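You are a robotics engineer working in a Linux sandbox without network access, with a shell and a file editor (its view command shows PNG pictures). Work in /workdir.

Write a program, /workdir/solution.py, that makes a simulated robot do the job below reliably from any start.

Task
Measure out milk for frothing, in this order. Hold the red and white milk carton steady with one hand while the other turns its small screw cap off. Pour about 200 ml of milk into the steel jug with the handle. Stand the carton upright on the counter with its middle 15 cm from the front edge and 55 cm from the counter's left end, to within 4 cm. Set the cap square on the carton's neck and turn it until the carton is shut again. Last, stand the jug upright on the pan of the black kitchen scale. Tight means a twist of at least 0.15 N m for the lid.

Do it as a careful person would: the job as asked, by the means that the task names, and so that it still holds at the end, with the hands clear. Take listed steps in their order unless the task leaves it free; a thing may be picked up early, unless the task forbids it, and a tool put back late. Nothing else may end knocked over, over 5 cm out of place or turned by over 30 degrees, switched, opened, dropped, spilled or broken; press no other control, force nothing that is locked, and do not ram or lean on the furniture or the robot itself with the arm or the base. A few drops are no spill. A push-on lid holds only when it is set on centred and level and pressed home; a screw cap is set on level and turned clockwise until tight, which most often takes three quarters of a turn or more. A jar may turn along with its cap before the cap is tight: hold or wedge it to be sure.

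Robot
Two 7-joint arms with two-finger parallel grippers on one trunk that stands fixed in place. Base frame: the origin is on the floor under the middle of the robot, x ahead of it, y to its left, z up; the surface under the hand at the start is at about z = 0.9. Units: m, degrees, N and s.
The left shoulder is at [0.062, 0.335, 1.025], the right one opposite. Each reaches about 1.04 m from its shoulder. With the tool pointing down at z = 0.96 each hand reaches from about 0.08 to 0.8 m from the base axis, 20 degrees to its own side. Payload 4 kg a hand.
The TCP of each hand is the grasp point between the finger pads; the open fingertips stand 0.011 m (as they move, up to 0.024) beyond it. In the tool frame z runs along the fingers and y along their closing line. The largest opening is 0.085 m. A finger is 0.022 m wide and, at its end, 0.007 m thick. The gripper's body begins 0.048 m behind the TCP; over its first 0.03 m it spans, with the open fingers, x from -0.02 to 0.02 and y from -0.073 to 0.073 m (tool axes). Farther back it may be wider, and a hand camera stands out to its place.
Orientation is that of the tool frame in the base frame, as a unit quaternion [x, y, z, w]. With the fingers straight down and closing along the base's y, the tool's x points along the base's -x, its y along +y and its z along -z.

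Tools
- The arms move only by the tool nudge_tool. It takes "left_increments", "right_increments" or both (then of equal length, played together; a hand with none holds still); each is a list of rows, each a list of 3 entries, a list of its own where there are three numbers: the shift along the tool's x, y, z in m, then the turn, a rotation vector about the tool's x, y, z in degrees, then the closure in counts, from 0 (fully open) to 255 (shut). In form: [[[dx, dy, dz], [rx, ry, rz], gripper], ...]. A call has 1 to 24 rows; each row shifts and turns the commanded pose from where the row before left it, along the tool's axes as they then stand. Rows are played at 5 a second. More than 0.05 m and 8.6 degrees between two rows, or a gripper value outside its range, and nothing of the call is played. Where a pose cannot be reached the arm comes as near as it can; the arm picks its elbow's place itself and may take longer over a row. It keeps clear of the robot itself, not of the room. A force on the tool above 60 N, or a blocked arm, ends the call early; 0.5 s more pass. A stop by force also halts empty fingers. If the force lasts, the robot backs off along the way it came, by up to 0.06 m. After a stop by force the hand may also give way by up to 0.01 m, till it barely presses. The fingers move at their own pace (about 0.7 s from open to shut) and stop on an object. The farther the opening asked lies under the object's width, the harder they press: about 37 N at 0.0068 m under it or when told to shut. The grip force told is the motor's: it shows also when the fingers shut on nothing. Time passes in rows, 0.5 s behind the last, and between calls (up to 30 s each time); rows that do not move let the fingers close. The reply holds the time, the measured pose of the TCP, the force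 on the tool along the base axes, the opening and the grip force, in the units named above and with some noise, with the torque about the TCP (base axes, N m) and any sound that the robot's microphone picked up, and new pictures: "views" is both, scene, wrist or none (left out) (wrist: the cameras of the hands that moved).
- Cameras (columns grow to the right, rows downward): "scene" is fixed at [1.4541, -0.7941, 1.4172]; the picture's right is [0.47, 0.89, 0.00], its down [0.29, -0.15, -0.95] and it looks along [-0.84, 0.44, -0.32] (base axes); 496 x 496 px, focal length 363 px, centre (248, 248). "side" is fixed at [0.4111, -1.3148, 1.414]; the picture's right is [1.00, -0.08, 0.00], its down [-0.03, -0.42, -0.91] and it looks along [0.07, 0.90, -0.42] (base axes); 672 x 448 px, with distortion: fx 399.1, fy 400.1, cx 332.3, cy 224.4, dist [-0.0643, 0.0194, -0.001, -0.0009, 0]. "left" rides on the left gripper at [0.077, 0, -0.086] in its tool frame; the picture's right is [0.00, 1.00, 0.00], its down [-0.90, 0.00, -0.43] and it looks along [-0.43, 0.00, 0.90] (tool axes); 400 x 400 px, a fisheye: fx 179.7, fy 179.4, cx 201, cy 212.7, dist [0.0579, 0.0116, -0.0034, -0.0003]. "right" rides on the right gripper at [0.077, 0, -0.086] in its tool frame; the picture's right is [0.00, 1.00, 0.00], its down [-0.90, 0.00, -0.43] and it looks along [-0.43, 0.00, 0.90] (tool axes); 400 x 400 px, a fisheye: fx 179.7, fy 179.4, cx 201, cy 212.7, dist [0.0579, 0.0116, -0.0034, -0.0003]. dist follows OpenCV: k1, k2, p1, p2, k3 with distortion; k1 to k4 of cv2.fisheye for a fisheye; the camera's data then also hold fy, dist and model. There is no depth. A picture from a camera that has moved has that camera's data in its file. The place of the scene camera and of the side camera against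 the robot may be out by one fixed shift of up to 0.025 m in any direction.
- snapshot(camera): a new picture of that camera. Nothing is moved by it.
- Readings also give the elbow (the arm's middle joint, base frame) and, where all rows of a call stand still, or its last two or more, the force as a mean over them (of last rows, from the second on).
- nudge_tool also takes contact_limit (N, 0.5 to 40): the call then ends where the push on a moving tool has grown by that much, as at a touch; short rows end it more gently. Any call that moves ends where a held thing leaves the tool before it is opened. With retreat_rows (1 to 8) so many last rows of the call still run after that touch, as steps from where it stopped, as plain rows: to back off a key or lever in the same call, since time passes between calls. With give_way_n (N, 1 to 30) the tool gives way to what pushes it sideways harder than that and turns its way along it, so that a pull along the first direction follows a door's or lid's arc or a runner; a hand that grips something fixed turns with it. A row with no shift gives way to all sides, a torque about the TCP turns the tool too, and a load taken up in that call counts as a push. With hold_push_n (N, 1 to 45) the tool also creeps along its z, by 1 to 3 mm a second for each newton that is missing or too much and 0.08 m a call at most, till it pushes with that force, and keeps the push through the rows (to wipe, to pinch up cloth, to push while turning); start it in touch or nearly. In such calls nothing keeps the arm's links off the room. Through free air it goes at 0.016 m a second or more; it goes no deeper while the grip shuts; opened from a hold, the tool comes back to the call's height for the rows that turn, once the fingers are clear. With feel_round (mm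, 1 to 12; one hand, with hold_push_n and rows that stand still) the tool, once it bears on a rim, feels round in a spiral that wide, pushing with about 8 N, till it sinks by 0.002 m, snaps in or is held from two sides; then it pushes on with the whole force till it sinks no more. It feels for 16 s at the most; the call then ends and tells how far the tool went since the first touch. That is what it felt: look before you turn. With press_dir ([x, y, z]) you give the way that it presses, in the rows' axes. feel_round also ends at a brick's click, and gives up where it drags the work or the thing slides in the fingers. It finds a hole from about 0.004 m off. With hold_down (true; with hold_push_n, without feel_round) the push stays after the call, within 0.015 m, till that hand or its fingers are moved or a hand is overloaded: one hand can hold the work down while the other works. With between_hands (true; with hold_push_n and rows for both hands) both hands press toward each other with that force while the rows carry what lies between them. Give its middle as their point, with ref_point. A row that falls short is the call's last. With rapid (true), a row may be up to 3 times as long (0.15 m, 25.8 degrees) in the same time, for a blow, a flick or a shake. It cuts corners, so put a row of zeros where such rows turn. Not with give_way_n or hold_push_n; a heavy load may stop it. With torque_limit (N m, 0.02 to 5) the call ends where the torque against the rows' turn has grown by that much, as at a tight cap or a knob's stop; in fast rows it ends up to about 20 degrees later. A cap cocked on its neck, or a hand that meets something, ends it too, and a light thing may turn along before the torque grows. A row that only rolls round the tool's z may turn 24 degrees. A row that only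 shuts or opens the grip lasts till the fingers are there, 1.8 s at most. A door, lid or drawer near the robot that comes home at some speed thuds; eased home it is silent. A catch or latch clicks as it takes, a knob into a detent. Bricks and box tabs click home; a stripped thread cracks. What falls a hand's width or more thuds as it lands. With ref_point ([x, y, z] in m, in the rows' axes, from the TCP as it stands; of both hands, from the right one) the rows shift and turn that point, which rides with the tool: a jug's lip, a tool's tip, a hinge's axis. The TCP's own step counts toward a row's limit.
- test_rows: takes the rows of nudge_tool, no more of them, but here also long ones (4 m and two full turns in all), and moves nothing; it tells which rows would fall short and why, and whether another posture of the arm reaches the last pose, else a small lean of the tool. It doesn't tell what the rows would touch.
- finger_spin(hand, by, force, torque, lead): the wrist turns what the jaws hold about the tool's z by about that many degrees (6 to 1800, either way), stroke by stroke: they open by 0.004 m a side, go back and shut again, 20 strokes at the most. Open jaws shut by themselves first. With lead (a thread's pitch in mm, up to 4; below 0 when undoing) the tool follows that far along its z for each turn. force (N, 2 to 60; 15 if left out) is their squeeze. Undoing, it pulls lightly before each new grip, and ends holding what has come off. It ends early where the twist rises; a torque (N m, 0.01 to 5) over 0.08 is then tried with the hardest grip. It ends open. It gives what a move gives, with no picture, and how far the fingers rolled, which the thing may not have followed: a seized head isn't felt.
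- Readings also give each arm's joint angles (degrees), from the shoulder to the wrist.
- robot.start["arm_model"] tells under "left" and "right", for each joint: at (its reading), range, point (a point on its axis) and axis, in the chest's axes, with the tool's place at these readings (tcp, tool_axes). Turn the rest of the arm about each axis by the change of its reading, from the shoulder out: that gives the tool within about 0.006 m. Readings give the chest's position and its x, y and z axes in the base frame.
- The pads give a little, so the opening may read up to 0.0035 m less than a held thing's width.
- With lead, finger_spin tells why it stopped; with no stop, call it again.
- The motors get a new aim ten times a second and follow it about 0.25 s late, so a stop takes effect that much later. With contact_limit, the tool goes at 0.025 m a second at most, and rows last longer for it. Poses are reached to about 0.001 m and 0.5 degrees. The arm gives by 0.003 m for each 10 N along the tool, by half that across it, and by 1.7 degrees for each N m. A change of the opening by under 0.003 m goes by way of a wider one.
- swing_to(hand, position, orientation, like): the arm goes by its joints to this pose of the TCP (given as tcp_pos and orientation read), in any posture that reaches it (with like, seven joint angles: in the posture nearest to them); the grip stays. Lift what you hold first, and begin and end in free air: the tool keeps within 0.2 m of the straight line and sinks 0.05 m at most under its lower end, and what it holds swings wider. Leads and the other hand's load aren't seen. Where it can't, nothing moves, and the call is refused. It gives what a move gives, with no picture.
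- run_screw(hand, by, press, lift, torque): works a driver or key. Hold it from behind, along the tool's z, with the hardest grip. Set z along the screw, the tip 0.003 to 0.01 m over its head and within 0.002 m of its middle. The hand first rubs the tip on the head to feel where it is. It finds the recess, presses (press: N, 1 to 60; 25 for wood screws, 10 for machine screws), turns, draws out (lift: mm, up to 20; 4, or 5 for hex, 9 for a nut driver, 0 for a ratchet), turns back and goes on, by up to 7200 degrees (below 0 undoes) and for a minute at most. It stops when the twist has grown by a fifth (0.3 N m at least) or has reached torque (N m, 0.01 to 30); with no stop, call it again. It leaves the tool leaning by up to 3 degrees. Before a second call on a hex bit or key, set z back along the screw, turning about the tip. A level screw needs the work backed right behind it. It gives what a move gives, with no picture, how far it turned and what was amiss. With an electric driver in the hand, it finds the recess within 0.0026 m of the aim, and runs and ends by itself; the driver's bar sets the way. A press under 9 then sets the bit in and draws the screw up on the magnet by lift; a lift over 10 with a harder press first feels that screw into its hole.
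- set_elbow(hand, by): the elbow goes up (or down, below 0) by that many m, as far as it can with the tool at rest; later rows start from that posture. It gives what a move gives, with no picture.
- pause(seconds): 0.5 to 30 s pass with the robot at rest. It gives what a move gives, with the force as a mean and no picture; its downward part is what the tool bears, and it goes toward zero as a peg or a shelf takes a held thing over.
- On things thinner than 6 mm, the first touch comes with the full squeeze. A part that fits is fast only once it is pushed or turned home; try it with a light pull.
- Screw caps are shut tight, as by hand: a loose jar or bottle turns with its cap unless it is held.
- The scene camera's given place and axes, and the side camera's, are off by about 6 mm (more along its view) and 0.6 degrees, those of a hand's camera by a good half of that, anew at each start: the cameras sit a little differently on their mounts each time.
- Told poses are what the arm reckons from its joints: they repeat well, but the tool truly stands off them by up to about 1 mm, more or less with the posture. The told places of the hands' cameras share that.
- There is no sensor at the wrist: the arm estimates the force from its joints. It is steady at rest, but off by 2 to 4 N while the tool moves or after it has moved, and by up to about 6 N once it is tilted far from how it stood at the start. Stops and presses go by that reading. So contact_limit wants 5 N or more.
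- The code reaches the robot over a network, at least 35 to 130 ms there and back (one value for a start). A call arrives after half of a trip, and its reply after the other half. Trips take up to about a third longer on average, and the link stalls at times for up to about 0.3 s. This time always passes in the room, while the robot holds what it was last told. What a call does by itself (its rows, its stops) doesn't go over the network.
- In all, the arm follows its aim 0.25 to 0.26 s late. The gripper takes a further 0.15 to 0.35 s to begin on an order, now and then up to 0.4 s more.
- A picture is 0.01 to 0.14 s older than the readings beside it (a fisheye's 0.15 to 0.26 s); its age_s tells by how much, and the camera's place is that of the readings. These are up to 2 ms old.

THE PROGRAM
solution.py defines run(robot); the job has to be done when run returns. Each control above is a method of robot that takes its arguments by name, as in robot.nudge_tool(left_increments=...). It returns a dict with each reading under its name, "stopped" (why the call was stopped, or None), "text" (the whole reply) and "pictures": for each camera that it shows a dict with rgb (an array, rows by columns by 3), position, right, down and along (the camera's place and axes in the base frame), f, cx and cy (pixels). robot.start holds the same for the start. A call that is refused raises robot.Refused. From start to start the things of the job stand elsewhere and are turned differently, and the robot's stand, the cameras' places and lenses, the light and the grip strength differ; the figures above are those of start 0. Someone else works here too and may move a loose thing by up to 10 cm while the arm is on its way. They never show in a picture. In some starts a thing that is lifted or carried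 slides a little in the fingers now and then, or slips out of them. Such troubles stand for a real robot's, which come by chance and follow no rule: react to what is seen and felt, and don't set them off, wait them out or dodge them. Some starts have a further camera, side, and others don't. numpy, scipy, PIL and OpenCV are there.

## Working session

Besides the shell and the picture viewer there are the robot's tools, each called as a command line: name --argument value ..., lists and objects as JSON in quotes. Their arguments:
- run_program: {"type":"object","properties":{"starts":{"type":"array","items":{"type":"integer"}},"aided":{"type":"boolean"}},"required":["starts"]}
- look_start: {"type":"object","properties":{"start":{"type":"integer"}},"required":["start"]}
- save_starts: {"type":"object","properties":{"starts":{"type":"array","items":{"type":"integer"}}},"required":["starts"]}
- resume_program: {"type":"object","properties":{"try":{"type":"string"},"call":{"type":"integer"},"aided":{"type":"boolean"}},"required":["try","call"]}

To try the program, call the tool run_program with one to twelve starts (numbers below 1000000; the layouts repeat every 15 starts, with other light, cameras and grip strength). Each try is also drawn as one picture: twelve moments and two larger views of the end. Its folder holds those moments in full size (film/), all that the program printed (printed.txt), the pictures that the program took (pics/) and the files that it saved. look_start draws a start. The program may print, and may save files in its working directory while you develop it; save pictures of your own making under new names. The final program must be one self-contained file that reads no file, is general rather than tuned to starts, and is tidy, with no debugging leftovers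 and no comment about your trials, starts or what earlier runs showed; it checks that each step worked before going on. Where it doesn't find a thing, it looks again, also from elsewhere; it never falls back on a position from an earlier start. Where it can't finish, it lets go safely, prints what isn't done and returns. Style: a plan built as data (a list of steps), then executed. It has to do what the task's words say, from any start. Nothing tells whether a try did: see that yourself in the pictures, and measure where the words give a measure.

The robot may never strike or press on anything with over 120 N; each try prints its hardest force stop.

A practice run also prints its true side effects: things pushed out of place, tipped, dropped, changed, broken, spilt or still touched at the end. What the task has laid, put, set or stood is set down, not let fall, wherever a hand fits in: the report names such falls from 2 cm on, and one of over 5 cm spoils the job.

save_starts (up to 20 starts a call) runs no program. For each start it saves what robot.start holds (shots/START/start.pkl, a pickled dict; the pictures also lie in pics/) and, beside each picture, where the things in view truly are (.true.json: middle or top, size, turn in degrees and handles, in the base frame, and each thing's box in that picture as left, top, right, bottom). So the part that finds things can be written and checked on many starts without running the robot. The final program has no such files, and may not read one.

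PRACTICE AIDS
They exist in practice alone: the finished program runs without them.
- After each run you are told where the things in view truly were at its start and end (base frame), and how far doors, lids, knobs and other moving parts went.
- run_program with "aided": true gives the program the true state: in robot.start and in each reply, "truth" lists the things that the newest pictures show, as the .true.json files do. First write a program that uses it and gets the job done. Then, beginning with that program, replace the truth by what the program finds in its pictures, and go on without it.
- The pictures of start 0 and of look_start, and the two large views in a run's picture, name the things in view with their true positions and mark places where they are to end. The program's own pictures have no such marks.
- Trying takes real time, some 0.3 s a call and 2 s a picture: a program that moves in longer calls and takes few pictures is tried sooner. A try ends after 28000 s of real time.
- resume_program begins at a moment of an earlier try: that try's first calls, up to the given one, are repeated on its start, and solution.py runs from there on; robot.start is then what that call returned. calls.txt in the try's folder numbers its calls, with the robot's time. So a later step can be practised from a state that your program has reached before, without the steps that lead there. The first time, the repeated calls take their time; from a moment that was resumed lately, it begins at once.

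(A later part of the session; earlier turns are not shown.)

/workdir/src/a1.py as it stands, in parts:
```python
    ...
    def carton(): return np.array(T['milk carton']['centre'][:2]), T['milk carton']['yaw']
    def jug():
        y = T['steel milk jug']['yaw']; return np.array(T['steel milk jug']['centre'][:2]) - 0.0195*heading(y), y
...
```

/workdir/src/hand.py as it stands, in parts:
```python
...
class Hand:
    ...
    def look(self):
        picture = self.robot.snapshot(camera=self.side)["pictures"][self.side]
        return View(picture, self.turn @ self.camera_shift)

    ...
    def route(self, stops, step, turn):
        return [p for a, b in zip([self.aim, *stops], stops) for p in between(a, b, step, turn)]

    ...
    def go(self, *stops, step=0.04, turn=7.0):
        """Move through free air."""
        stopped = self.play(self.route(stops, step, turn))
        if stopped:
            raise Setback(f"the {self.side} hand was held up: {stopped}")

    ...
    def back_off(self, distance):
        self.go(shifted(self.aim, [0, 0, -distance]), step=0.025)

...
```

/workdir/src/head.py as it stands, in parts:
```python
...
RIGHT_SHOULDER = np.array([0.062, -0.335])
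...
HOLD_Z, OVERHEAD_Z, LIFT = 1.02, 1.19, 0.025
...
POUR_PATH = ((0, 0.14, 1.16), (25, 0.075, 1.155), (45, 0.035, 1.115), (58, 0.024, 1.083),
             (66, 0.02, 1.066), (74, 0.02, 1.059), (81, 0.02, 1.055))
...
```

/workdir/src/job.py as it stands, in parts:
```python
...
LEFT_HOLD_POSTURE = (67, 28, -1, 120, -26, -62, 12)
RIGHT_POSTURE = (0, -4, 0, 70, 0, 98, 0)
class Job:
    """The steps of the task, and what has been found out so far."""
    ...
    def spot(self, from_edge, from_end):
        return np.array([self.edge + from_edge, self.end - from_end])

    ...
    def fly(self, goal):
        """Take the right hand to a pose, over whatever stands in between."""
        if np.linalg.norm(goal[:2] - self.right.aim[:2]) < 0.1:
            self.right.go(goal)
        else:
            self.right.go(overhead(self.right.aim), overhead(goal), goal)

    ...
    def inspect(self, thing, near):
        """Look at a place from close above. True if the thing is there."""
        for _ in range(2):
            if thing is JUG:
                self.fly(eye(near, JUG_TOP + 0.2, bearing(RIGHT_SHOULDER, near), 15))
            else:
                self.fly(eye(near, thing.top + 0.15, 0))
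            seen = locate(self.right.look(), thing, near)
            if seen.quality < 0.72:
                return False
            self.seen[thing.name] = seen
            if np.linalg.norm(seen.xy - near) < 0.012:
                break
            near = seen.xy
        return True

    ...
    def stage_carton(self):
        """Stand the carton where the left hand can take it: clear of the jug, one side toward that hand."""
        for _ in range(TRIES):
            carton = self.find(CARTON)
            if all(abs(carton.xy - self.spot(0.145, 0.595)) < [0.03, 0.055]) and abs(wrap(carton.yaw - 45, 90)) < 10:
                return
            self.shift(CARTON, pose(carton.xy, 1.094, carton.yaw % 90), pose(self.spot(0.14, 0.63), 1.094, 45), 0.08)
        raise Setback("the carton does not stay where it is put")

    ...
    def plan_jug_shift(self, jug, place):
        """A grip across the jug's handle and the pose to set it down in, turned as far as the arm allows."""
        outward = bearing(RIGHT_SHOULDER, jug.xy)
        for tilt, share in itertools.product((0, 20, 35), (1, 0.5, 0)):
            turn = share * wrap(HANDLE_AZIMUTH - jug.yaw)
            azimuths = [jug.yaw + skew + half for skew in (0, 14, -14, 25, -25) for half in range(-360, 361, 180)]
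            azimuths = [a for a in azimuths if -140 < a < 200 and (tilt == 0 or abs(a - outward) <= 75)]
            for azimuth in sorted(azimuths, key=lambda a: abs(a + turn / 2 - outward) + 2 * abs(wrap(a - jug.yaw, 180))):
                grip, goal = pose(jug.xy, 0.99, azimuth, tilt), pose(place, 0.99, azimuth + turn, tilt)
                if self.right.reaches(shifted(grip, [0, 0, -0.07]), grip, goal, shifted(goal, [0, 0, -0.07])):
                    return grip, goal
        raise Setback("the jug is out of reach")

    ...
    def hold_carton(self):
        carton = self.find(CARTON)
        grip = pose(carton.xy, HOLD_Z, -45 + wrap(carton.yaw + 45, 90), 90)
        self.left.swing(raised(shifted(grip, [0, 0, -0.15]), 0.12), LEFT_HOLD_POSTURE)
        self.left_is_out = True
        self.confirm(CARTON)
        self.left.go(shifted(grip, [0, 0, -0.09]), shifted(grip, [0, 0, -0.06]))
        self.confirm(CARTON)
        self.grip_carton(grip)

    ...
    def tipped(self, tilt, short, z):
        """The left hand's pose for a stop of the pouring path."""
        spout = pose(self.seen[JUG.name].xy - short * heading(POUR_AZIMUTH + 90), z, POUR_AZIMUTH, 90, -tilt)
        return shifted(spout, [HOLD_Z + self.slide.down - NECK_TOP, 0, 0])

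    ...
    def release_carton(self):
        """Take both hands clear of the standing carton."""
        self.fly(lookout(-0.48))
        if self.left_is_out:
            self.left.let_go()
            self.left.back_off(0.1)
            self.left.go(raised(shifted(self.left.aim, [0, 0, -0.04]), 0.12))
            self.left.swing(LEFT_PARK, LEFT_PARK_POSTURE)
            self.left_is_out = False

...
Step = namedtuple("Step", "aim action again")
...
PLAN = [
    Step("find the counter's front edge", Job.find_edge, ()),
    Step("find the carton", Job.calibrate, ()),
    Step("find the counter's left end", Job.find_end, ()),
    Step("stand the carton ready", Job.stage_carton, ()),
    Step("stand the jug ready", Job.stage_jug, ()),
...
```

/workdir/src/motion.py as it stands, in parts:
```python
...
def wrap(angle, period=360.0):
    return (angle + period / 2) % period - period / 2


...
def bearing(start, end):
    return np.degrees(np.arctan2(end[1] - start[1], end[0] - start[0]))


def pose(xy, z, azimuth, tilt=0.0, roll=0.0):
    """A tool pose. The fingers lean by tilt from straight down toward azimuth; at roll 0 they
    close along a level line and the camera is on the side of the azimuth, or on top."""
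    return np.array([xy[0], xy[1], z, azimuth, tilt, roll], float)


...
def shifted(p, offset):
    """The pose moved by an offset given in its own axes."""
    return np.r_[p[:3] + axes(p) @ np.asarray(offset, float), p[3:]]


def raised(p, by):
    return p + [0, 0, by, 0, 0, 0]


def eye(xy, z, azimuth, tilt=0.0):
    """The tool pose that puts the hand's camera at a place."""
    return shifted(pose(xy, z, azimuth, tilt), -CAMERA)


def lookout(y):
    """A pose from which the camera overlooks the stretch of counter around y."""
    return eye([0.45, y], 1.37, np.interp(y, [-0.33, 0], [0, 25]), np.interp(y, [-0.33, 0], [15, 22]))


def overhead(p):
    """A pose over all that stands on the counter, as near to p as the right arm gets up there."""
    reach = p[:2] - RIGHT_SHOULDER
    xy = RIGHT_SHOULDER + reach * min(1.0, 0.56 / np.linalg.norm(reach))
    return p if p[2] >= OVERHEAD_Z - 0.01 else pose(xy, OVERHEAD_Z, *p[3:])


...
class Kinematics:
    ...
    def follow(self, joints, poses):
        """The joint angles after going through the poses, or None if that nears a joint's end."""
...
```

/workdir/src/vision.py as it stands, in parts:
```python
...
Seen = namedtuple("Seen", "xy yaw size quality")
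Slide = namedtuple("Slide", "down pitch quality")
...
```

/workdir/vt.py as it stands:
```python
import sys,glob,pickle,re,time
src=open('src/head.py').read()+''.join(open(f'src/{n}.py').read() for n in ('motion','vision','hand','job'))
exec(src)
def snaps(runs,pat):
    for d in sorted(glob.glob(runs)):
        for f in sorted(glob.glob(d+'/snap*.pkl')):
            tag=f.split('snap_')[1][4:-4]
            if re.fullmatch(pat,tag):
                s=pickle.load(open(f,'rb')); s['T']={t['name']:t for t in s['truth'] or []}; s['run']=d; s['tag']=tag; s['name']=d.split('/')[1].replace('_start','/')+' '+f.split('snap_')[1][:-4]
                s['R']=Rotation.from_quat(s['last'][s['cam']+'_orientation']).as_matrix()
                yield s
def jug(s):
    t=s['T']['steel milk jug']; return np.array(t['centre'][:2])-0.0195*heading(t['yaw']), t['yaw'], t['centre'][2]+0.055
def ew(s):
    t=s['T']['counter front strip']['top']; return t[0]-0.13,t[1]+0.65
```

```bash
cd /workdir && cat > src/dev.py <<'EOF'


# ---- development only
import pickle, time, sys, traceback
class Spy:
    def __init__(s, robot):
        s._r = robot; s.start = robot.start; s.Refused = robot.Refused; s.n = 0; s.last = robot.start; s.t0 = time.time()
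    def __getattr__(s, name):
        f = getattr(s._r, name)
        def call(**k):
            t0 = time.time(); r = f(**k); dt = time.time() - t0
            names = [fr.name for fr in traceback.extract_stack()[:-1]]
            names = [n for n in names[names.index('carry_out') + 1:] if n not in ('look', 'look_at_load', 'play', 'go', '<lambda>')] if 'carry_out' in names else ['x']
            if name == 'snapshot':
                s.n += 1; cam = k['camera']; tag = '.'.join(names[:1] + names[1:][-1:])
                hand = getattr(JOB[0], cam)
                pickle.dump(dict(pic=r['pictures'][cam], last={a: b for a, b in s.last.items() if a not in ('pictures','arm_model')}, truth=r.get('truth'), cam=cam, cal=hand.camera_shift), open(f'snap_{s.n:03d}_{tag}.pkl', 'wb'))
                short = {'milk carton': 'C', 'lid': 'L', 'steel milk jug': 'J'}
                tt = ' '.join(f"{short[t['name']]}{t['centre']}{t['yaw']:.0f}/{t['tilt']}" for t in r.get('truth') or [] if t['name'] in short).replace(', ', ',')
                print(f'  snap {s.n} {tag}', tt)
            elif 'time' in r:
                s.last = r
                h = k.get('hand') or ('left' if 'left_increments' in k or name == 'pause' else 'right')
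                ex = ' | '.join(l for l in r['text'].split('\n') if not l.startswith(('left_', 'right_', 'chest', 'time', 'head pan')) and 'joints allow' not in l)
                ex = ex.replace("the force on the tool changed by as much as was asked; the commanded pose now lies on the row's line, as far along as the tool got", 'FORCE')
                tilt = np.degrees(np.arccos(Rotation.from_quat(r[h + '_orientation']).as_matrix()[2, 0]))
                print(f"  {r['time']:.1f} {'.'.join(names[:1] + names[1:][-1:])} {h[0]} ({dt:.0f}s) P{r[h+'_tcp_pos']} J{[round(a) for a in r[h+'_joint angles']]} F{r[h+'_ft_force']} w{r[h+'_width']} g{r[h+'_grasp_force']}".replace(', ', ','), f't{tilt:.2f}' if h == 'left' else '', ex[:200])
            return r
        return call
JOB = []
def _traced(f):
    def g(*a, **k):
        r = f(*a, **k); print('    =', f.__name__, ' '.join(str(np.round(x, 4)) for x in (r if isinstance(r, tuple) else (r,)))); return r
    return g
for _n in ('locate', 'carton_slide', 'rim_height', 'milk_level', 'camera_error', 'strongest_step', 'is_capped'): globals()[_n] = _traced(globals()[_n])
_init = Job.__init__
def _new(self, robot): _init(self, robot); JOB.append(self)
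Job.__init__ = _new
def display(job):
    S = job.seen['jug'].xy
    job.right.go(eye(S + [-0.16, -0.03], 1.15, 15, 45)); job.right.look()
def capwide(job):
    job.fly(lookout(-0.48)); job.right.look()
PLAN.append(Step('display', display, ()))
PLAN.insert(7, Step('capwide', capwide, ()))
_run = run
def run(robot):
    spy = Spy(robot)
    try: _run(spy)
    except Exception: print(traceback.format_exc()[-900:])
    print('real', time.time() - spy.t0)
    print(' ' * 3000 + 'end')
EOF
cat > build.sh <<'EOF'
#!/bin/bash
cd /workdir; cat src/head.py src/motion.py src/vision.py src/hand.py src/job.py > final.py
if [ "$1" = dev ]; then cat final.py src/dev.py > solution.py; else cp final.py solution.py; fi
python3 -m py_compile solution.py && wc -l solution.py; awk 'length>120{print FILENAME": "FNR}' final.py
EOF
chmod +x build.sh; ./build.sh dev; python3 -m pyflakes final.py 2>/dev/null
cat > t17.py <<'EOF'
# kinematic dry run of the left path and the right's transits
from vt import *
st=pickle.load(open('shots/0/start.pkl','rb'))
class Rb: start=st
job=Job(Rb); L,R=job.left,job.right
bad=0
for e in (0.35,0.4):
  for w in (0.25,0.3,0.35):
    job.edge,job.end=e,w
    for dc in ((0.14,0.63),(0.115,0.65),(0.175,0.65),(0.175,0.54),(0.115,0.54)):
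      for az in (-55,-45,-35):
        for dj in ((0,0),(.015,0),(-.015,0),(0,.015),(0,-.015)):
          for down in (0,0.025):
            job.seen['jug']=Seen(np.array([0.525,w-0.32])+dj,52,1,1); job.slide=Slide(down,0,1)
            g=pose(job.spot(*dc),HOLD_Z,az,90); L.aim=raised(shifted(g,[0,0,-.15]),.12)
            P=[job.tipped(*s) for s in POUR_PATH]+[job.tipped(86,*POUR_PATH[-1][1:])]
            G=pose(job.spot(.15,.55),HOLD_Z,-45,90)
            stops=[shifted(g,[0,0,-.09]),g,raised(g,.025),*P,*P[::-1],raised(G,.025),G,shifted(G,[0,0,-.1]),raised(shifted(G,[0,0,-.14]),.12)]
            if (dj!=(0,0) or down) and (az!=-45 or dc!=(0.14,0.63)): continue
            if L.arm.follow(LEFT_HOLD_POSTURE,[L.aim]+L.route(stops,0.1,30)) is None: print('left fails',e,w,dc,az,dj,down)
    job.seen['jug']=Seen(np.array([0.525,w-0.32]),52,1,1); job.slide=Slide(0,0,1)
    g=pose(job.tipped(*POUR_PATH[0]),HOLD_Z,-25,90); L.aim=g
    print(e,w,'release at pour start',L.arm.follow([74,45,2,113,-50,-74,16],[g]+L.route([shifted(g,[0,0,-.1]),raised(shifted(g,[0,0,-.14]),.12)],.1,30)))
    for jx in (.06,.175):
      for jy in (.13,.37):
        j=job.spot(jx,jy); R.aim=lookout(0); c=eye(j,1.21,bearing(RIGHT_SHOULDER,j),15)
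        if R.arm.follow(RIGHT_POSTURE,[R.aim]+R.route([overhead(c),c,overhead(c),lookout(.06),lookout(-.6),lookout(-.18)],.1,30)) is None: print('right fails',e,w,jx,jy)
EOF
python3 t17.py
```

```text
971 solution.py
final.py: 642
0.35 0.25 release at pour start [ 86.40902048  24.52331646  -4.73965411 124.25020229 -68.03312462
 -79.21835106  29.6318533 ]
0.35 0.3 release at pour start [ 85.82082037  20.29487066  -5.30203922 132.89309081 -67.43748564
 -80.8159697   25.45698877]
left fails 0.35 0.35 (0.115, 0.54) -55 (0, 0) 0
left fails 0.35 0.35 (0.115, 0.54) -45 (0, 0) 0
0.35 0.35 release at pour start None
0.4 0.25 release at pour start [ 86.40902048  24.52331646  -4.73965411 124.25020229 -68.03312462
 -79.21835106  29.6318533 ]
0.4 0.3 release at pour start [ 85.82082037  20.29487066  -5.30203922 132.89309081 -67.43748564
 -80.8159697   25.45698877]
0.4 0.35 release at pour start None
right fails 0.4 0.35 0.175 0.13
```

```bash
cd /workdir && python3 - <<'EOF'
s=open('src/job.py').read()
s=s.replace('''                self.fly(eye(near, JUG_TOP + 0.2, bearing(RIGHT_SHOULDER, near), 15))''','''                lean = np.interp(np.linalg.norm(near - RIGHT_SHOULDER), [0.66, 0.78], [15, 32])
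                self.fly(eye(near, JUG_TOP + 0.2, bearing(RIGHT_SHOULDER, near), lean))''')
s=s.replace('''            self.left.back_off(0.1)
            self.left.go(raised(shifted(self.left.aim, [0, 0, -0.04]), 0.12))''','''            self.left.back_off(0.065)
            self.left.go(raised(shifted(self.left.aim, [0, 0, -0.045]), 0.14))''')
s=s.replace('''            if all(abs(carton.xy - self.spot(0.145, 0.595)) < [0.03, 0.055]) and abs(wrap(carton.yaw - 45, 90)) < 10:
                return
''','''            off = np.abs([*(carton.xy - self.spot(0.15, 0.595)), wrap(carton.yaw - 45, 90)])
            if all(off < [0.025, 0.055, 10]):
                return
''')
s=s.replace('''            for azimuth in sorted(azimuths, key=lambda a: abs(a + turn / 2 - outward) + 2 * abs(wrap(a - jug.yaw, 180))):
''','''            azimuths.sort(key=lambda a: abs(a + turn / 2 - outward) + 2 * abs(wrap(a - jug.yaw, 180)))
            for azimuth in azimuths:
''')
open('src/job.py','w').write(s)
t=open('t17.py').read()
t=t.replace("shifted(G,[0,0,-.1]),raised(shifted(G,[0,0,-.14]),.12)","shifted(G,[0,0,-.065]),raised(shifted(G,[0,0,-.11]),.14)").replace("shifted(g,[0,0,-.1]),raised(shifted(g,[0,0,-.14]),.12)","shifted(g,[0,0,-.065]),raised(shifted(g,[0,0,-.11]),.14)").replace("0.115,","0.125,").replace("bearing(RIGHT_SHOULDER,j),15)","bearing(RIGHT_SHOULDER,j),np.interp(np.linalg.norm(j-RIGHT_SHOULDER),[.66,.78],[15,32]))")
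open('t17.py','w').write(t)
EOF
python3 t17.py | cut -c1-80 | grep -v '^ '; ./build.sh dev
```

```text
0.35 0.25 release at pour start [ 83.55111801  22.96385596  -2.66567872 120.6221
0.35 0.3 release at pour start [ 82.7102161   18.26138562  -2.67702202 129.20419
left fails 0.35 0.35 (0.125, 0.54) -55 (0, 0) 0
left fails 0.35 0.35 (0.125, 0.54) -45 (0, 0) 0
0.35 0.35 release at pour start [ 81.66225876  13.45961726  -2.59506588 137.3869
0.4 0.25 release at pour start [ 83.55111801  22.96385596  -2.66567872 120.62215
0.4 0.3 release at pour start [ 82.7102161   18.26138562  -2.67702202 129.204193
0.4 0.35 release at pour start [ 81.66225876  13.45961726  -2.59506588 137.38691
974 solution.py
```

```bash
cd /workdir && sed -i 's/self.left.go(shifted(grip, \[0, 0, -0.09\]), shifted(grip, \[0, 0, -0.06\]))/self.left.go(shifted(grip, [0, 0, -0.065]))/' src/job.py && sed -i 's/shifted(g,\[0,0,-.09\])/shifted(g,[0,0,-.065])/' t17.py && python3 t17.py | grep fails; ./build.sh dev
```

```text
left fails 0.35 0.35 (0.125, 0.54) -55 (0, 0) 0
left fails 0.35 0.35 (0.125, 0.54) -45 (0, 0) 0
974 solution.py
```

run_program --starts '[6,7,10,11,14,1]' --aided true

```text
start 6: the program ran to its end; ended at 101 s after 57 calls; force stops 0; side effects: milk is still touched; picture: runs/013_start6/film.png
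truly, at the start (base frame, m): milk carton middle [0.573, -0.297, 1.016], turned -89.0 degrees; steel milk jug middle [0.51, 0.04, 0.955], turned -167.0 degrees; counter front strip top [0.53, -0.4, 0.9], turned -90.0 degrees; kitchen scale pan top [0.818, 0.104, 0.918], turned -90.0 degrees; lid middle [0.573, -0.297, 1.131], turned -89.0 degrees
truly, at the end (base frame, m): milk carton middle [0.543, -0.384, 1.017], turned -46.0 degrees; steel milk jug middle [0.539, -0.052, 0.955], turned 55.0 degrees; counter front strip top [0.53, -0.4, 0.9], turned -90.0 degrees; kitchen scale pan top [0.818, 0.104, 0.918], turned -90.0 degrees; lid middle [0.543, -0.384, 1.131], turned -46.0 degrees; paper cup middle [0.73, -0.316, 0.959], turned -100.0 degrees; left tray key middle [0.755, -0.414, 0.942], slid to -0.0 (shut 0.0, open 0.002); middle tray key middle [0.755, -0.458, 0.942], slid to -0.0 (shut 0.0, open 0.002); right tray key middle [0.755, -0.502, 0.942], slid to -0.0 (shut 0.0, open 0.002); ice key middle [0.802, -0.414, 0.955], slid to -0.0 (shut 0.0, open 0.002); pump switch middle [0.754, -0.546, 0.948], turned to 90.0 degrees (shut 0.0, open 90.0); cold water key middle [0.802, -0.458, 0.955], slid to -0.0 (shut 0.0, open 0.002); paper cup middle [0.745, -0.201, 0.959], turned -80.0 degrees; hot tap key middle [0.802, -0.502, 0.955], slid to -0.0 (shut 0.0, open 0.002); soda key middle [0.802, -0.546, 0.955], slid to -0.0 (shut 0.0, open 0.002); plastic cup middle [0.855, -0.306, 0.959], turned -90.0 degrees
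truly, parts that move: left tray key slides from 0 (shut) to 2 (open) mm: -0 at the start, -0 to -0 on the way, -0 at the end; middle tray key slides from 0 (shut) to 2 (open) mm: -0 at the start, -0 to -0 on the way, -0 at the end; ice key slides from 0 (shut) to 2 (open) mm: -0 at the start, -0 to -0 on the way, -0 at the end; right tray key slides from 0 (shut) to 2 (open) mm: -0 at the start, -0 to -0 on the way, -0 at the end; cold water key slides from 0 (shut) to 2 (open) mm: -0 at the start, -0 to -0 on the way, -0 at the end; pump switch turns from 0 (shut) to 90 (open) degrees: 90 at the start, 90 to 90 on the way, 90 at the end; hot tap key slides from 0 (shut) to 2 (open) mm: -0 at the start, -0 to -0 on the way, -0 at the end; kitchen scale tare button slides from 0 (shut) to 2 (open) mm: -0 at the start, -0 to -0 on the way, -0 at the end
                                                                                                                                                                                                                                                                                                                                                                                                                                                                                                                                                                                                                                                                                                                                                                                                                                                                                                                                                                                                                                                                                                                                                                                                                                                                                                                                                                                                                                                                                                                                                                                              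                                                                                                                                                                                                                                                                                                                                                                                                                                                                                                                                                                                                                                                                                                                                                                                                                                                                                                                                                                                                  end

start 7: the program ran to its end; ended at 103 s after 58 calls; force stops 0; side effects: milk is still touched; picture: runs/013_start7/film.png
truly, at the start (base frame, m): milk carton middle [0.55, -0.317, 1.016], turned -150.0 degrees; steel milk jug middle [0.545, 0.033, 0.955], turned -47.0 degrees; counter front strip top [0.53, -0.35, 0.9], turned -90.0 degrees; kitchen scale pan top [0.818, 0.201, 0.918], turned -90.0 degrees; lid middle [0.55, -0.317, 1.131], turned -150.0 degrees
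truly, at the end (base frame, m): milk carton middle [0.543, -0.33, 1.017], turned -134.0 degrees; steel milk jug middle [0.536, -0.007, 0.955], turned 53.0 degrees; counter front strip top [0.53, -0.35, 0.9], turned -90.0 degrees; kitchen scale pan top [0.818, 0.201, 0.918], turned -90.0 degrees; lid middle [0.543, -0.33, 1.131], turned -134.0 degrees; left tray key middle [0.755, -0.364, 0.942], slid to -0.0 (shut 0.0, open 0.002); paper cup middle [0.73, -0.219, 0.959], turned -100.0 degrees; middle tray key middle [0.755, -0.408, 0.942], slid to -0.0 (shut 0.0, open 0.002); right tray key middle [0.755, -0.452, 0.942], slid to -0.0 (shut 0.0, open 0.002); ice key middle [0.802, -0.364, 0.955], slid to -0.0 (shut 0.0, open 0.002); cold water key middle [0.802, -0.408, 0.955], slid to -0.0 (shut 0.0, open 0.002); pump switch middle [0.754, -0.496, 0.948], turned to 90.0 degrees (shut 0.0, open 90.0); hot tap key middle [0.802, -0.452, 0.955], slid to -0.0 (shut 0.0, open 0.002); paper cup middle [0.745, -0.104, 0.959], turned -80.0 degrees; soda key middle [0.802, -0.496, 0.955], slid to -0.0 (shut 0.0, open 0.002); plastic cup middle [0.855, -0.209, 0.959], turned -90.0 degrees
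truly, parts that move: left tray key slides from 0 (shut) to 2 (open) mm: -0 at the start, -0 to -0 on the way, -0 at the end; middle tray key slides from 0 (shut) to 2 (open) mm: -0 at the start, -0 to -0 on the way, -0 at the end; right tray key slides from 0 (shut) to 2 (open) mm: -0 at the start, -0 to -0 on the way, -0 at the end; ice key slides from 0 (shut) to 2 (open) mm: -0 at the start, -0 to -0 on the way, -0 at the end; pump switch turns from 0 (shut) to 90 (open) degrees: 90 at the start, 90 to 90 on the way, 90 at the end; cold water key slides from 0 (shut) to 2 (open) mm: -0 at the start, -0 to -0 on the way, -0 at the end; hot tap key slides from 0 (shut) to 2 (open) mm: -0 at the start, -0 to -0 on the way, -0 at the end; soda key slides from 0 (shut) to 2 (open) mm: -0 at the start, -0 to -0 on the way, -0 at the end
                                                                                                                                                                                                                                                                                                                                                                                                                                                                                                                                                                                                                                                                                                                                                                                                                                                                                                                                                                                                                                                                                                                                                                                                                                                                                                                                                                                                                                                                                                                                                                                                               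                                                                                                                                                                                                                                                                                                                                                                                                                                                                                                                                                                                                                                                                                                                                                                                                                                                                                                                                                                                 end

start 10: the program ran to its end; ended at 102 s after 58 calls; force stops 0; side effects: milk is still touched; picture: runs/013_start10/film.png
truly, at the start (base frame, m): milk carton middle [0.489, -0.304, 1.016], turned 18.0 degrees; steel milk jug middle [0.43, 0.056, 0.955], turned -103.0 degrees; counter front strip top [0.48, -0.4, 0.9], turned -90.0 degrees; kitchen scale pan top [0.768, 0.145, 0.918], turned -90.0 degrees; lid middle [0.489, -0.304, 1.131], turned 17.0 degrees; kitchen scale tare button middle [0.664, 0.09, 0.919], slid to -0.0 (shut 0.0, open 0.002)
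truly, at the end (base frame, m): milk carton middle [0.496, -0.38, 1.017], turned 45.0 degrees; steel milk jug middle [0.535, -0.062, 0.955], turned 41.0 degrees; counter front strip top [0.48, -0.4, 0.9], turned -90.0 degrees; kitchen scale pan top [0.768, 0.145, 0.918], turned -90.0 degrees; lid middle [0.496, -0.38, 1.131], turned 45.0 degrees; left tray key middle [0.705, -0.414, 0.942], slid to -0.0 (shut 0.0, open 0.002); paper cup middle [0.68, -0.275, 0.959], turned -100.0 degrees; middle tray key middle [0.705, -0.458, 0.942], slid to -0.0 (shut 0.0, open 0.002); right tray key middle [0.705, -0.502, 0.942], slid to -0.0 (shut 0.0, open 0.002); ice key middle [0.752, -0.414, 0.955], slid to -0.0 (shut 0.0, open 0.002); cold water key middle [0.752, -0.458, 0.955], slid to -0.0 (shut 0.0, open 0.002); pump switch middle [0.704, -0.546, 0.948], turned to 90.0 degrees (shut 0.0, open 90.0); hot tap key middle [0.752, -0.502, 0.955], slid to -0.0 (shut 0.0, open 0.002); paper cup middle [0.695, -0.16, 0.959], turned -80.0 degrees; soda key middle [0.752, -0.546, 0.955], slid to -0.0 (shut 0.0, open 0.002); plastic cup middle [0.805, -0.265, 0.959], turned -90.0 degrees
truly, parts that move: kitchen scale tare button slides from 0 (shut) to 2 (open) mm: -0 at the start, -0 to -0 on the way, -0 at the end; left tray key slides from 0 (shut) to 2 (open) mm: -0 at the start, -0 to -0 on the way, -0 at the end; middle tray key slides from 0 (shut) to 2 (open) mm: -0 at the start, -0 to -0 on the way, -0 at the end; ice key slides from 0 (shut) to 2 (open) mm: -0 at the start, -0 to -0 on the way, -0 at the end; right tray key slides from 0 (shut) to 2 (open) mm: -0 at the start, -0 to -0 on the way, -0 at the end; cold water key slides from 0 (shut) to 2 (open) mm: -0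 at the start, -0 to -0 on the way, -0 at the end; pump switch turns from 0 (shut) to 90 (open) degrees: 90 at the start, 90 to 90 on the way, 90 at the end; hot tap key slides from 0 (shut) to 2 (open) mm: -0 at the start, -0 to -0 on the way, -0 at the end
                                                                                                                                                                                                                                                                                                                                                                                                                                                                                                                                                                                                                                                                                                                                                                                                                                                                                                                                                                                                                                                                                                                                                                                                                                                                                                                                                                                                                                                                                                                                                                                                                                                                                                                                                                                                                                                                                                                                                                                                                                                                                                                                                                                                                             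                                                                                                                                                                                                                                                                                                                                                                   end

start 11: the program ran to its end; ended at 94 s after 54 calls; force stops 0; side effects: milk is still touched; picture: runs/013_start11/film.png
truly, at the start (base frame, m): milk carton middle [0.522, -0.202, 1.016], turned 86.0 degrees; steel milk jug middle [0.423, -0.002, 0.955], turned 122.0 degrees; counter front strip top [0.48, -0.35, 0.9], turned -90.0 degrees; kitchen scale pan top [0.748, 0.18, 0.918], turned -90.0 degrees; lid middle [0.522, -0.202, 1.131], turned 86.0 degrees; cup lid middle [0.65, 0.0, 0.906], turned -75.0 degrees
truly, at the end (base frame, m): milk carton middle [0.496, -0.328, 1.017], turned 45.0 degrees; steel milk jug middle [0.537, -0.002, 0.955], turned 52.0 degrees; counter front strip top [0.48, -0.35, 0.9], turned -90.0 degrees; kitchen scale pan top [0.748, 0.18, 0.918], turned -90.0 degrees; lid middle [0.496, -0.328, 1.131], turned 45.0 degrees; paper cup middle [0.66, -0.24, 0.959], turned -100.0 degrees; left tray key middle [0.705, -0.364, 0.942], slid to -0.0 (shut 0.0, open 0.002); middle tray key middle [0.705, -0.408, 0.942], slid to -0.0 (shut 0.0, open 0.002); right tray key middle [0.705, -0.452, 0.942], slid to -0.0 (shut 0.0, open 0.002); ice key middle [0.752, -0.364, 0.955], slid to -0.0 (shut 0.0, open 0.002); cold water key middle [0.752, -0.408, 0.955], slid to -0.0 (shut 0.0, open 0.002); pump switch middle [0.704, -0.496, 0.948], turned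 to 90.0 degrees (shut 0.0, open 90.0); paper cup middle [0.675, -0.125, 0.959], turned -80.0 degrees; hot tap key middle [0.752, -0.452, 0.955], slid to -0.0 (shut 0.0, open 0.002); soda key middle [0.752, -0.496, 0.955], slid to -0.0 (shut 0.0, open 0.002); plastic cup middle [0.785, -0.23, 0.959], turned -90.0 degrees
truly, parts that move: left tray key slides from 0 (shut) to 2 (open) mm: -0 at the start, -0 to -0 on the way, -0 at the end; middle tray key slides from 0 (shut) to 2 (open) mm: -0 at the start, -0 to -0 on the way, -0 at the end; ice key slides from 0 (shut) to 2 (open) mm: -0 at the start, -0 to -0 on the way, -0 at the end; cold water key slides from 0 (shut) to 2 (open) mm: -0 at the start, -0 to -0 on the way, -0 at the end; right tray key slides from 0 (shut) to 2 (open) mm: -0 at the start, -0 to -0 on the way, -0 at the end; kitchen scale tare button slides from 0 (shut) to 2 (open) mm: -0 at the start, -0 to -0 on the way, -0 at the end; pump switch turns from 0 (shut) to 90 (open) degrees: 90 at the start, 90 to 90 on the way, 90 at the end; hot tap key slides from 0 (shut) to 2 (open) mm: -0 at the start, -0 to -0 on the way, -0 at the end
                                                                                                                                                                                                                                                                                                                                                                                                                                                                                                                                                                                                                                                                                                                                                                                                                                                                                                                                                                                                                                                                                                                                                                                                                                                           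                                                                                                                                                                                                                                                                                                                                                                                                                                                                                                                                                                                                                                                                                                                                                                                                                                                                                                                                                                                                                                                                                                                                                                                                                                                                                                                                     end

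start 14: the program ran to its end; ended at 96 s after 54 calls; force stops 0; side effects: milk is still touched; picture: runs/013_start14/film.png
truly, at the start (base frame, m): milk carton middle [0.545, -0.42, 1.016], turned -49.0 degrees; steel milk jug middle [0.522, 0.028, 0.955], turned 146.0 degrees; counter front strip top [0.53, -0.4, 0.9], turned -90.0 degrees; kitchen scale pan top [0.818, 0.146, 0.918], turned -90.0 degrees; lid middle [0.545, -0.42, 1.131], turned -49.0 degrees
truly, at the end (base frame, m): milk carton middle [0.545, -0.378, 1.017], turned -45.0 degrees; steel milk jug middle [0.535, -0.056, 0.955], turned 52.0 degrees; counter front strip top [0.53, -0.4, 0.9], turned -90.0 degrees; kitchen scale pan top [0.818, 0.146, 0.918], turned -90.0 degrees; lid middle [0.545, -0.378, 1.131], turned -45.0 degrees; left tray key middle [0.755, -0.414, 0.942], slid to -0.0 (shut 0.0, open 0.002); paper cup middle [0.73, -0.274, 0.959], turned -100.0 degrees; middle tray key middle [0.755, -0.458, 0.942], slid to -0.0 (shut 0.0, open 0.002); right tray key middle [0.755, -0.502, 0.942], slid to -0.0 (shut 0.0, open 0.002); ice key middle [0.802, -0.414, 0.955], slid to -0.0 (shut 0.0, open 0.002); cold water key middle [0.802, -0.458, 0.955], slid to -0.0 (shut 0.0, open 0.002); pump switch middle [0.754, -0.546, 0.948], turned to 90.0 degrees (shut 0.0, open 90.0); hot tap key middle [0.802, -0.502, 0.955], slid to -0.0 (shut 0.0, open 0.002); paper cup middle [0.745, -0.159, 0.959], turned -80.0 degrees; soda key middle [0.802, -0.546, 0.955], slid to -0.0 (shut 0.0, open 0.002); plastic cup middle [0.855, -0.264, 0.959], turned -90.0 degrees
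truly, parts that move: left tray key slides from 0 (shut) to 2 (open) mm: -0 at the start, -0 to -0 on the way, -0 at the end; middle tray key slides from 0 (shut) to 2 (open) mm: -0 at the start, -0 to -0 on the way, -0 at the end; right tray key slides from 0 (shut) to 2 (open) mm: -0 at the start, -0 to -0 on the way, -0 at the end; pump switch turns from 0 (shut) to 90 (open) degrees: 90 at the start, 90 to 90 on the way, 90 at the end; ice key slides from 0 (shut) to 2 (open) mm: -0 at the start, -0 to -0 on the way, -0 at the end; cold water key slides from 0 (shut) to 2 (open) mm: -0 at the start, -0 to -0 on the way, -0 at the end; hot tap key slides from 0 (shut) to 2 (open) mm: -0 at the start, -0 to -0 on the way, -0 at the end; soda key slides from 0 (shut) to 2 (open) mm: -0 at the start, -0 to -0 on the way, -0 at the end
                                                                                                                                                                                                                                                                                                                                                                                                                                                                                                                                                                                                                                                                                                                                                                                                                                                                                                                                                                                                                                                                                                                                                                                                                                                                                                                                                                                                                                                                                                                                                                                                               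                                                                                                                                                                                                                                                                                                                                                                                                                                                                                                                                                                                                                                                                                                                                                                                                                                                                                                                                                                                 end

start 1: the program ran to its end; ended at 94 s after 54 calls; force stops 0; side effects: milk is still touched; picture: runs/013_start1/film.png
truly, at the start (base frame, m): milk carton middle [0.521, -0.415, 1.016], turned -138.0 degrees; steel milk jug middle [0.509, 0.088, 0.955], turned 109.0 degrees; counter front strip top [0.48, -0.4, 0.9], turned -90.0 degrees; kitchen scale pan top [0.768, 0.099, 0.918], turned -90.0 degrees; lid middle [0.521, -0.415, 1.131], turned -138.0 degrees; kitchen scale tare button middle [0.664, 0.044, 0.919], slid to -0.0 (shut 0.0, open 0.002)
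truly, at the end (base frame, m): milk carton middle [0.495, -0.38, 1.016], turned -135.0 degrees; steel milk jug middle [0.535, -0.056, 0.955], turned 53.0 degrees; kitchen scale pan top [0.768, 0.099, 0.918], turned -90.0 degrees; lid middle [0.495, -0.38, 1.131], turned -135.0 degrees; paper cup middle [0.68, -0.321, 0.959], turned -100.0 degrees; left tray key middle [0.705, -0.414, 0.942], slid to -0.0 (shut 0.0, open 0.002); middle tray key middle [0.705, -0.458, 0.942], slid to -0.0 (shut 0.0, open 0.002); right tray key middle [0.705, -0.502, 0.942], slid to -0.0 (shut 0.0, open 0.002); ice key middle [0.752, -0.414, 0.955], slid to -0.0 (shut 0.0, open 0.002); cold water key middle [0.752, -0.458, 0.955], slid to -0.0 (shut 0.0, open 0.002); pump switch middle [0.704, -0.546, 0.948], turned to 90.0 degrees (shut 0.0, open 90.0); paper cup middle [0.695, -0.206, 0.959], turned -80.0 degrees; hot tap key middle [0.752, -0.502, 0.955], slid to -0.0 (shut 0.0, open 0.002); soda key middle [0.752, -0.546, 0.955], slid to -0.0 (shut 0.0, open 0.002); plastic cup middle [0.805, -0.311, 0.959], turned -90.0 degrees; cup lid middle [0.67, -0.081, 0.906], turned -75.0 degrees
truly, parts that move: kitchen scale tare button slides from 0 (shut) to 2 (open) mm: -0 at the start, -0 to -0 on the way, -0 at the end; left tray key slides from 0 (shut) to 2 (open) mm: -0 at the start, -0 to -0 on the way, -0 at the end; middle tray key slides from 0 (shut) to 2 (open) mm: -0 at the start, -0 to -0 on the way, -0 at the end; right tray key slides from 0 (shut) to 2 (open) mm: -0 at the start, -0 to -0 on the way, -0 at the end; pump switch turns from 0 (shut) to 90 (open) degrees: 90 at the start, 90 to 90 on the way, 90 at the end; ice key slides from 0 (shut) to 2 (open) mm: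 -0 at the start, -0 to -0 on the way, -0 at the end; cold water key slides from 0 (shut) to 2 (open) mm: -0 at the start, -0 to -0 on the way, -0 at the end; hot tap key slides from 0 (shut) to 2 (open) mm: -0 at the start, -0 to -0 on the way, -0 at the end
                                                                                                                                                                                                                                                                                                                                                                                                                                                                                                                                                                                                                                                                                                                                                                                                                                                                                                                                                                                                                                                                                                                                                                                                                                                                                                                                                                                                                                                                                                                                                                                                                                                                                                                                                                                                                                                                                                                                                                                                                                                                                                                                                                                                                            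                                                                                                                                                                                                                                                                                                                                                                    end
```

```bash
cd /workdir; grep -v '^ *$' runs/013_start1/printed.txt | tail -22 | cut -c1-200; for s in 6 7 10 11 14; do grep -E "^(While|Not|The)|stage_carton.(carry|feel|confirm|let_go|inspect)" runs/013_start$s/printed.txt | cut -c1-170; echo; done
```

```text
  86.7 hold_carton.swing l (13s) P[0.389,-0.2736,1.1399] J[73,30,-1,113,-35,-58,21] F[-1.3,2.2,2.3] w0.0853 g0.1 t0.08 
  snap 16 hold_carton.confirm C[0.495,-0.38,1.016]-135/0 J[0.535,-0.056,0.955]53/0 L[0.495,-0.38,1.131]-135/0
  88.1 hold_carton l (2s) P[0.4495,-0.3326,1.0203] J[69,50,0,101,-27,-64,13] F[-1.7,-1.0,0.4] w0.0853 g0.2 t0.08 
  snap 17 hold_carton.confirm C[0.495,-0.38,1.016]-135/0 J[0.535,-0.056,0.955]53/0 L[0.495,-0.38,1.131]-135/0
  91.3 hold_carton.feel l (5s) P[0.4946,-0.3797,1.0191] J[66,55,0,88,-26,-55,15] F[-2.1,2.7,0.4] w0.0853 g0.0 t0.00 
  93.3 hold_carton.jaws l (5s) P[0.4943,-0.3794,1.0193] J[66,55,0,88,-26,-55,15] F[-2.4,3.0,0.9] w0.0667 g40.2 t0.08 
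  snap 18 hold_carton.grip_carton C[0.495,-0.38,1.016]-135/0 J[0.535,-0.056,0.955]53/0 L[0.495,-0.38,1.131]-135/0
  94.1 uncap.fly r (2s) P[0.4186,-0.3787,1.1838] J[-12,7,-5,73,1,99,7] F[0.4,0.1,1.2] w0.0853 g0.1  
  snap 19 uncap.inspect C[0.495,-0.38,1.016]-135/0 J[0.535,-0.056,0.955]53/0 L[0.495,-0.38,1.131]-135/0
    = locate [ 0.4946 -0.3797] -44.9492 0.9986 1.0
  snap 20 uncap C[0.495,-0.38,1.016]-135/0 J[0.535,-0.056,0.955]53/0 L[0.495,-0.38,1.131]-135/0
x in (r if isinstance(r, tuple) else (r,)))); return r
                                                            ~~~~~~~~^^^^^^
    return _wrapfunc(a, 'round', decimals=decimals, out=out)
    return _wrapit(obj, method, *args, **kwds)
    result = getattr(arr, method)(*args, **kwds)
numpy._core._exceptions._UFuncOutputCastingError: Cannot cast ufunc 'multiply' output from dtype('float64') to dtype('bool') with casting rule 'same_kind'
real 176.70011949539185
                                                                                                                                                                                                        
  snap 8 stage_carton.inspect C[0.573,-0.297,1.016]-89/0 J[0.51,0.04,0.955]-167/0 L[0.573,-0.297,1.131]-89/0
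  snap 9 stage_carton.confirm C[0.573,-0.297,1.016]-89/0 J[0.51,0.04,0.955]-167/0 L[0.573,-0.297,1.131]-89/0
  39.8 stage_carton.feel r (5s) P[0.5726,-0.2969,1.0935] J[5,28,2,60,-1,91,-1] F[2.6,0.0,-0.8] w0.0853 g0.0  
  43.9 stage_carton.carry r (7s) P[0.5435,-0.3812,1.1197] J[-9,24,-6,62,2,94,49] F[-0.6,-0.2,-8.7] w0.0663 g33.5  
  46.5 stage_carton.feel r (7s) P[0.543,-0.3828,1.0945] J[-10,24,-6,67,2,89,49] F[-0.6,0.3,-6.0] w0.0663 g33.1  stopped in row 8 (right hand): FORCE
  snap 10 stage_carton.inspect C[0.543,-0.383,1.016]-45/0 J[0.51,0.04,0.955]-167/0 L[0.543,-0.383,1.131]-45/0

  snap 8 stage_carton.inspect C[0.55,-0.317,1.016]-150/0 J[0.545,0.033,0.955]-47/0 L[0.55,-0.317,1.131]-150/0
  snap 9 stage_carton.confirm C[0.55,-0.317,1.016]-150/0 J[0.545,0.033,0.955]-47/0 L[0.55,-0.317,1.131]-150/0
  40.6 stage_carton.feel r (6s) P[0.55,-0.3169,1.0934] J[2,25,1,66,0,89,28] F[1.2,-0.5,0.5] w0.0852 g0.1  
  44.1 stage_carton.carry r (4s) P[0.5432,-0.3313,1.1189] J[-1,24,-2,63,1,93,45] F[1.0,1.1,-8.4] w0.0664 g32.9  
  46.7 stage_carton.feel r (7s) P[0.5429,-0.3307,1.0934] J[-1,24,-2,68,1,89,45] F[1.0,-0.7,-6.7] w0.0664 g33.0  stopped in row 8 (right hand): FORCE
  snap 10 stage_carton.inspect C[0.543,-0.33,1.016]-135/0 J[0.545,0.033,0.955]-47/0 L[0.543,-0.33,1.131]-135/0

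  snap 8 stage_carton.inspect C[0.489,-0.304,1.016]18/0 J[0.43,0.056,0.955]-103/0 L[0.489,-0.304,1.131]17/0
  snap 9 stage_carton.confirm C[0.489,-0.304,1.016]18/0 J[0.43,0.056,0.955]-103/0 L[0.489,-0.304,1.131]17/0
  39.7 stage_carton.feel r (5s) P[0.4883,-0.3035,1.0933] J[-4,17,-10,78,3,86,11] F[0.0,0.6,-0.6] w0.0852 g0.0  
  43.8 stage_carton.carry r (6s) P[0.4958,-0.3784,1.1189] J[-14,18,-12,72,4,91,48] F[-0.9,1.9,-8.5] w0.0663 g43.8  
  46.3 stage_carton.feel r (6s) P[0.4945,-0.3794,1.0941] J[-15,18,-12,77,4,86,48] F[-0.1,0.9,-7.7] w0.0663 g43.1  stopped in row 8 (right hand): FORCE
  snap 10 stage_carton.inspect C[0.496,-0.38,1.016]45/0 J[0.43,0.056,0.955]-103/0 L[0.496,-0.38,1.131]45/0

  snap 8 stage_carton.inspect C[0.522,-0.202,1.016]86/0 J[0.423,-0.002,0.955]122/0 L[0.522,-0.202,1.131]86/0
  snap 9 stage_carton.confirm C[0.522,-0.202,1.016]86/0 J[0.423,-0.002,0.955]122/0 L[0.522,-0.202,1.131]86/0
  40.9 stage_carton.feel r (5s) P[0.5226,-0.203,1.0936] J[-2,26,-30,68,13,89,61] F[1.4,-0.9,-0.2] w0.0853 g0.1  
  45.5 stage_carton.carry r (8s) P[0.4961,-0.3275,1.1188] J[-13,18,-20,72,6,91,40] F[0.9,-0.2,-9.3] w0.0663 g29.8  
  48.1 stage_carton.feel r (7s) P[0.4953,-0.3283,1.0942] J[-13,18,-19,77,6,86,39] F[-0.6,-0.6,-7.5] w0.0663 g29.5  stopped in row 8 (right hand): FORCE
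  snap 10 stage_carton.inspect C[0.496,-0.328,1.016]45/0 J[0.423,-0.002,0.955]122/0 L[0.496,-0.328,1.131]45/0

  snap 8 stage_carton.inspect C[0.545,-0.42,1.016]-49/0 J[0.522,0.028,0.955]146/0 L[0.545,-0.42,1.131]-49/0
  snap 9 stage_carton.confirm C[0.545,-0.42,1.016]-49/0 J[0.522,0.028,0.955]146/0 L[0.545,-0.42,1.131]-49/0
  41.3 stage_carton.feel r (5s) P[0.5444,-0.4196,1.0941] J[-13,25,-4,65,2,90,51] F[-0.2,1.6,0.3] w0.0853 g0.0  
  44.7 stage_carton.carry r (4s) P[0.543,-0.3789,1.1181] J[-9,24,-6,62,3,94,49] F[-1.1,0.2,-7.8] w0.0663 g35.6  
  47.2 stage_carton.feel r (7s) P[0.5437,-0.3786,1.0944] J[-9,24,-6,67,2,89,49] F[0.7,0.9,-7.7] w0.0663 g35.9  stopped in row 8 (right hand): FORCE
  snap 10 stage_carton.inspect C[0.544,-0.378,1.016]-45/0 J[0.522,0.028,0.955]146/0 L[0.544,-0.378,1.131]-45/0
```

```bash
cd /workdir && sed -i 's/str(np.round(x, 4))/str(np.round(np.asarray(x, float), 4))/' src/dev.py && ./build.sh dev
```

```text
974 solution.py
```

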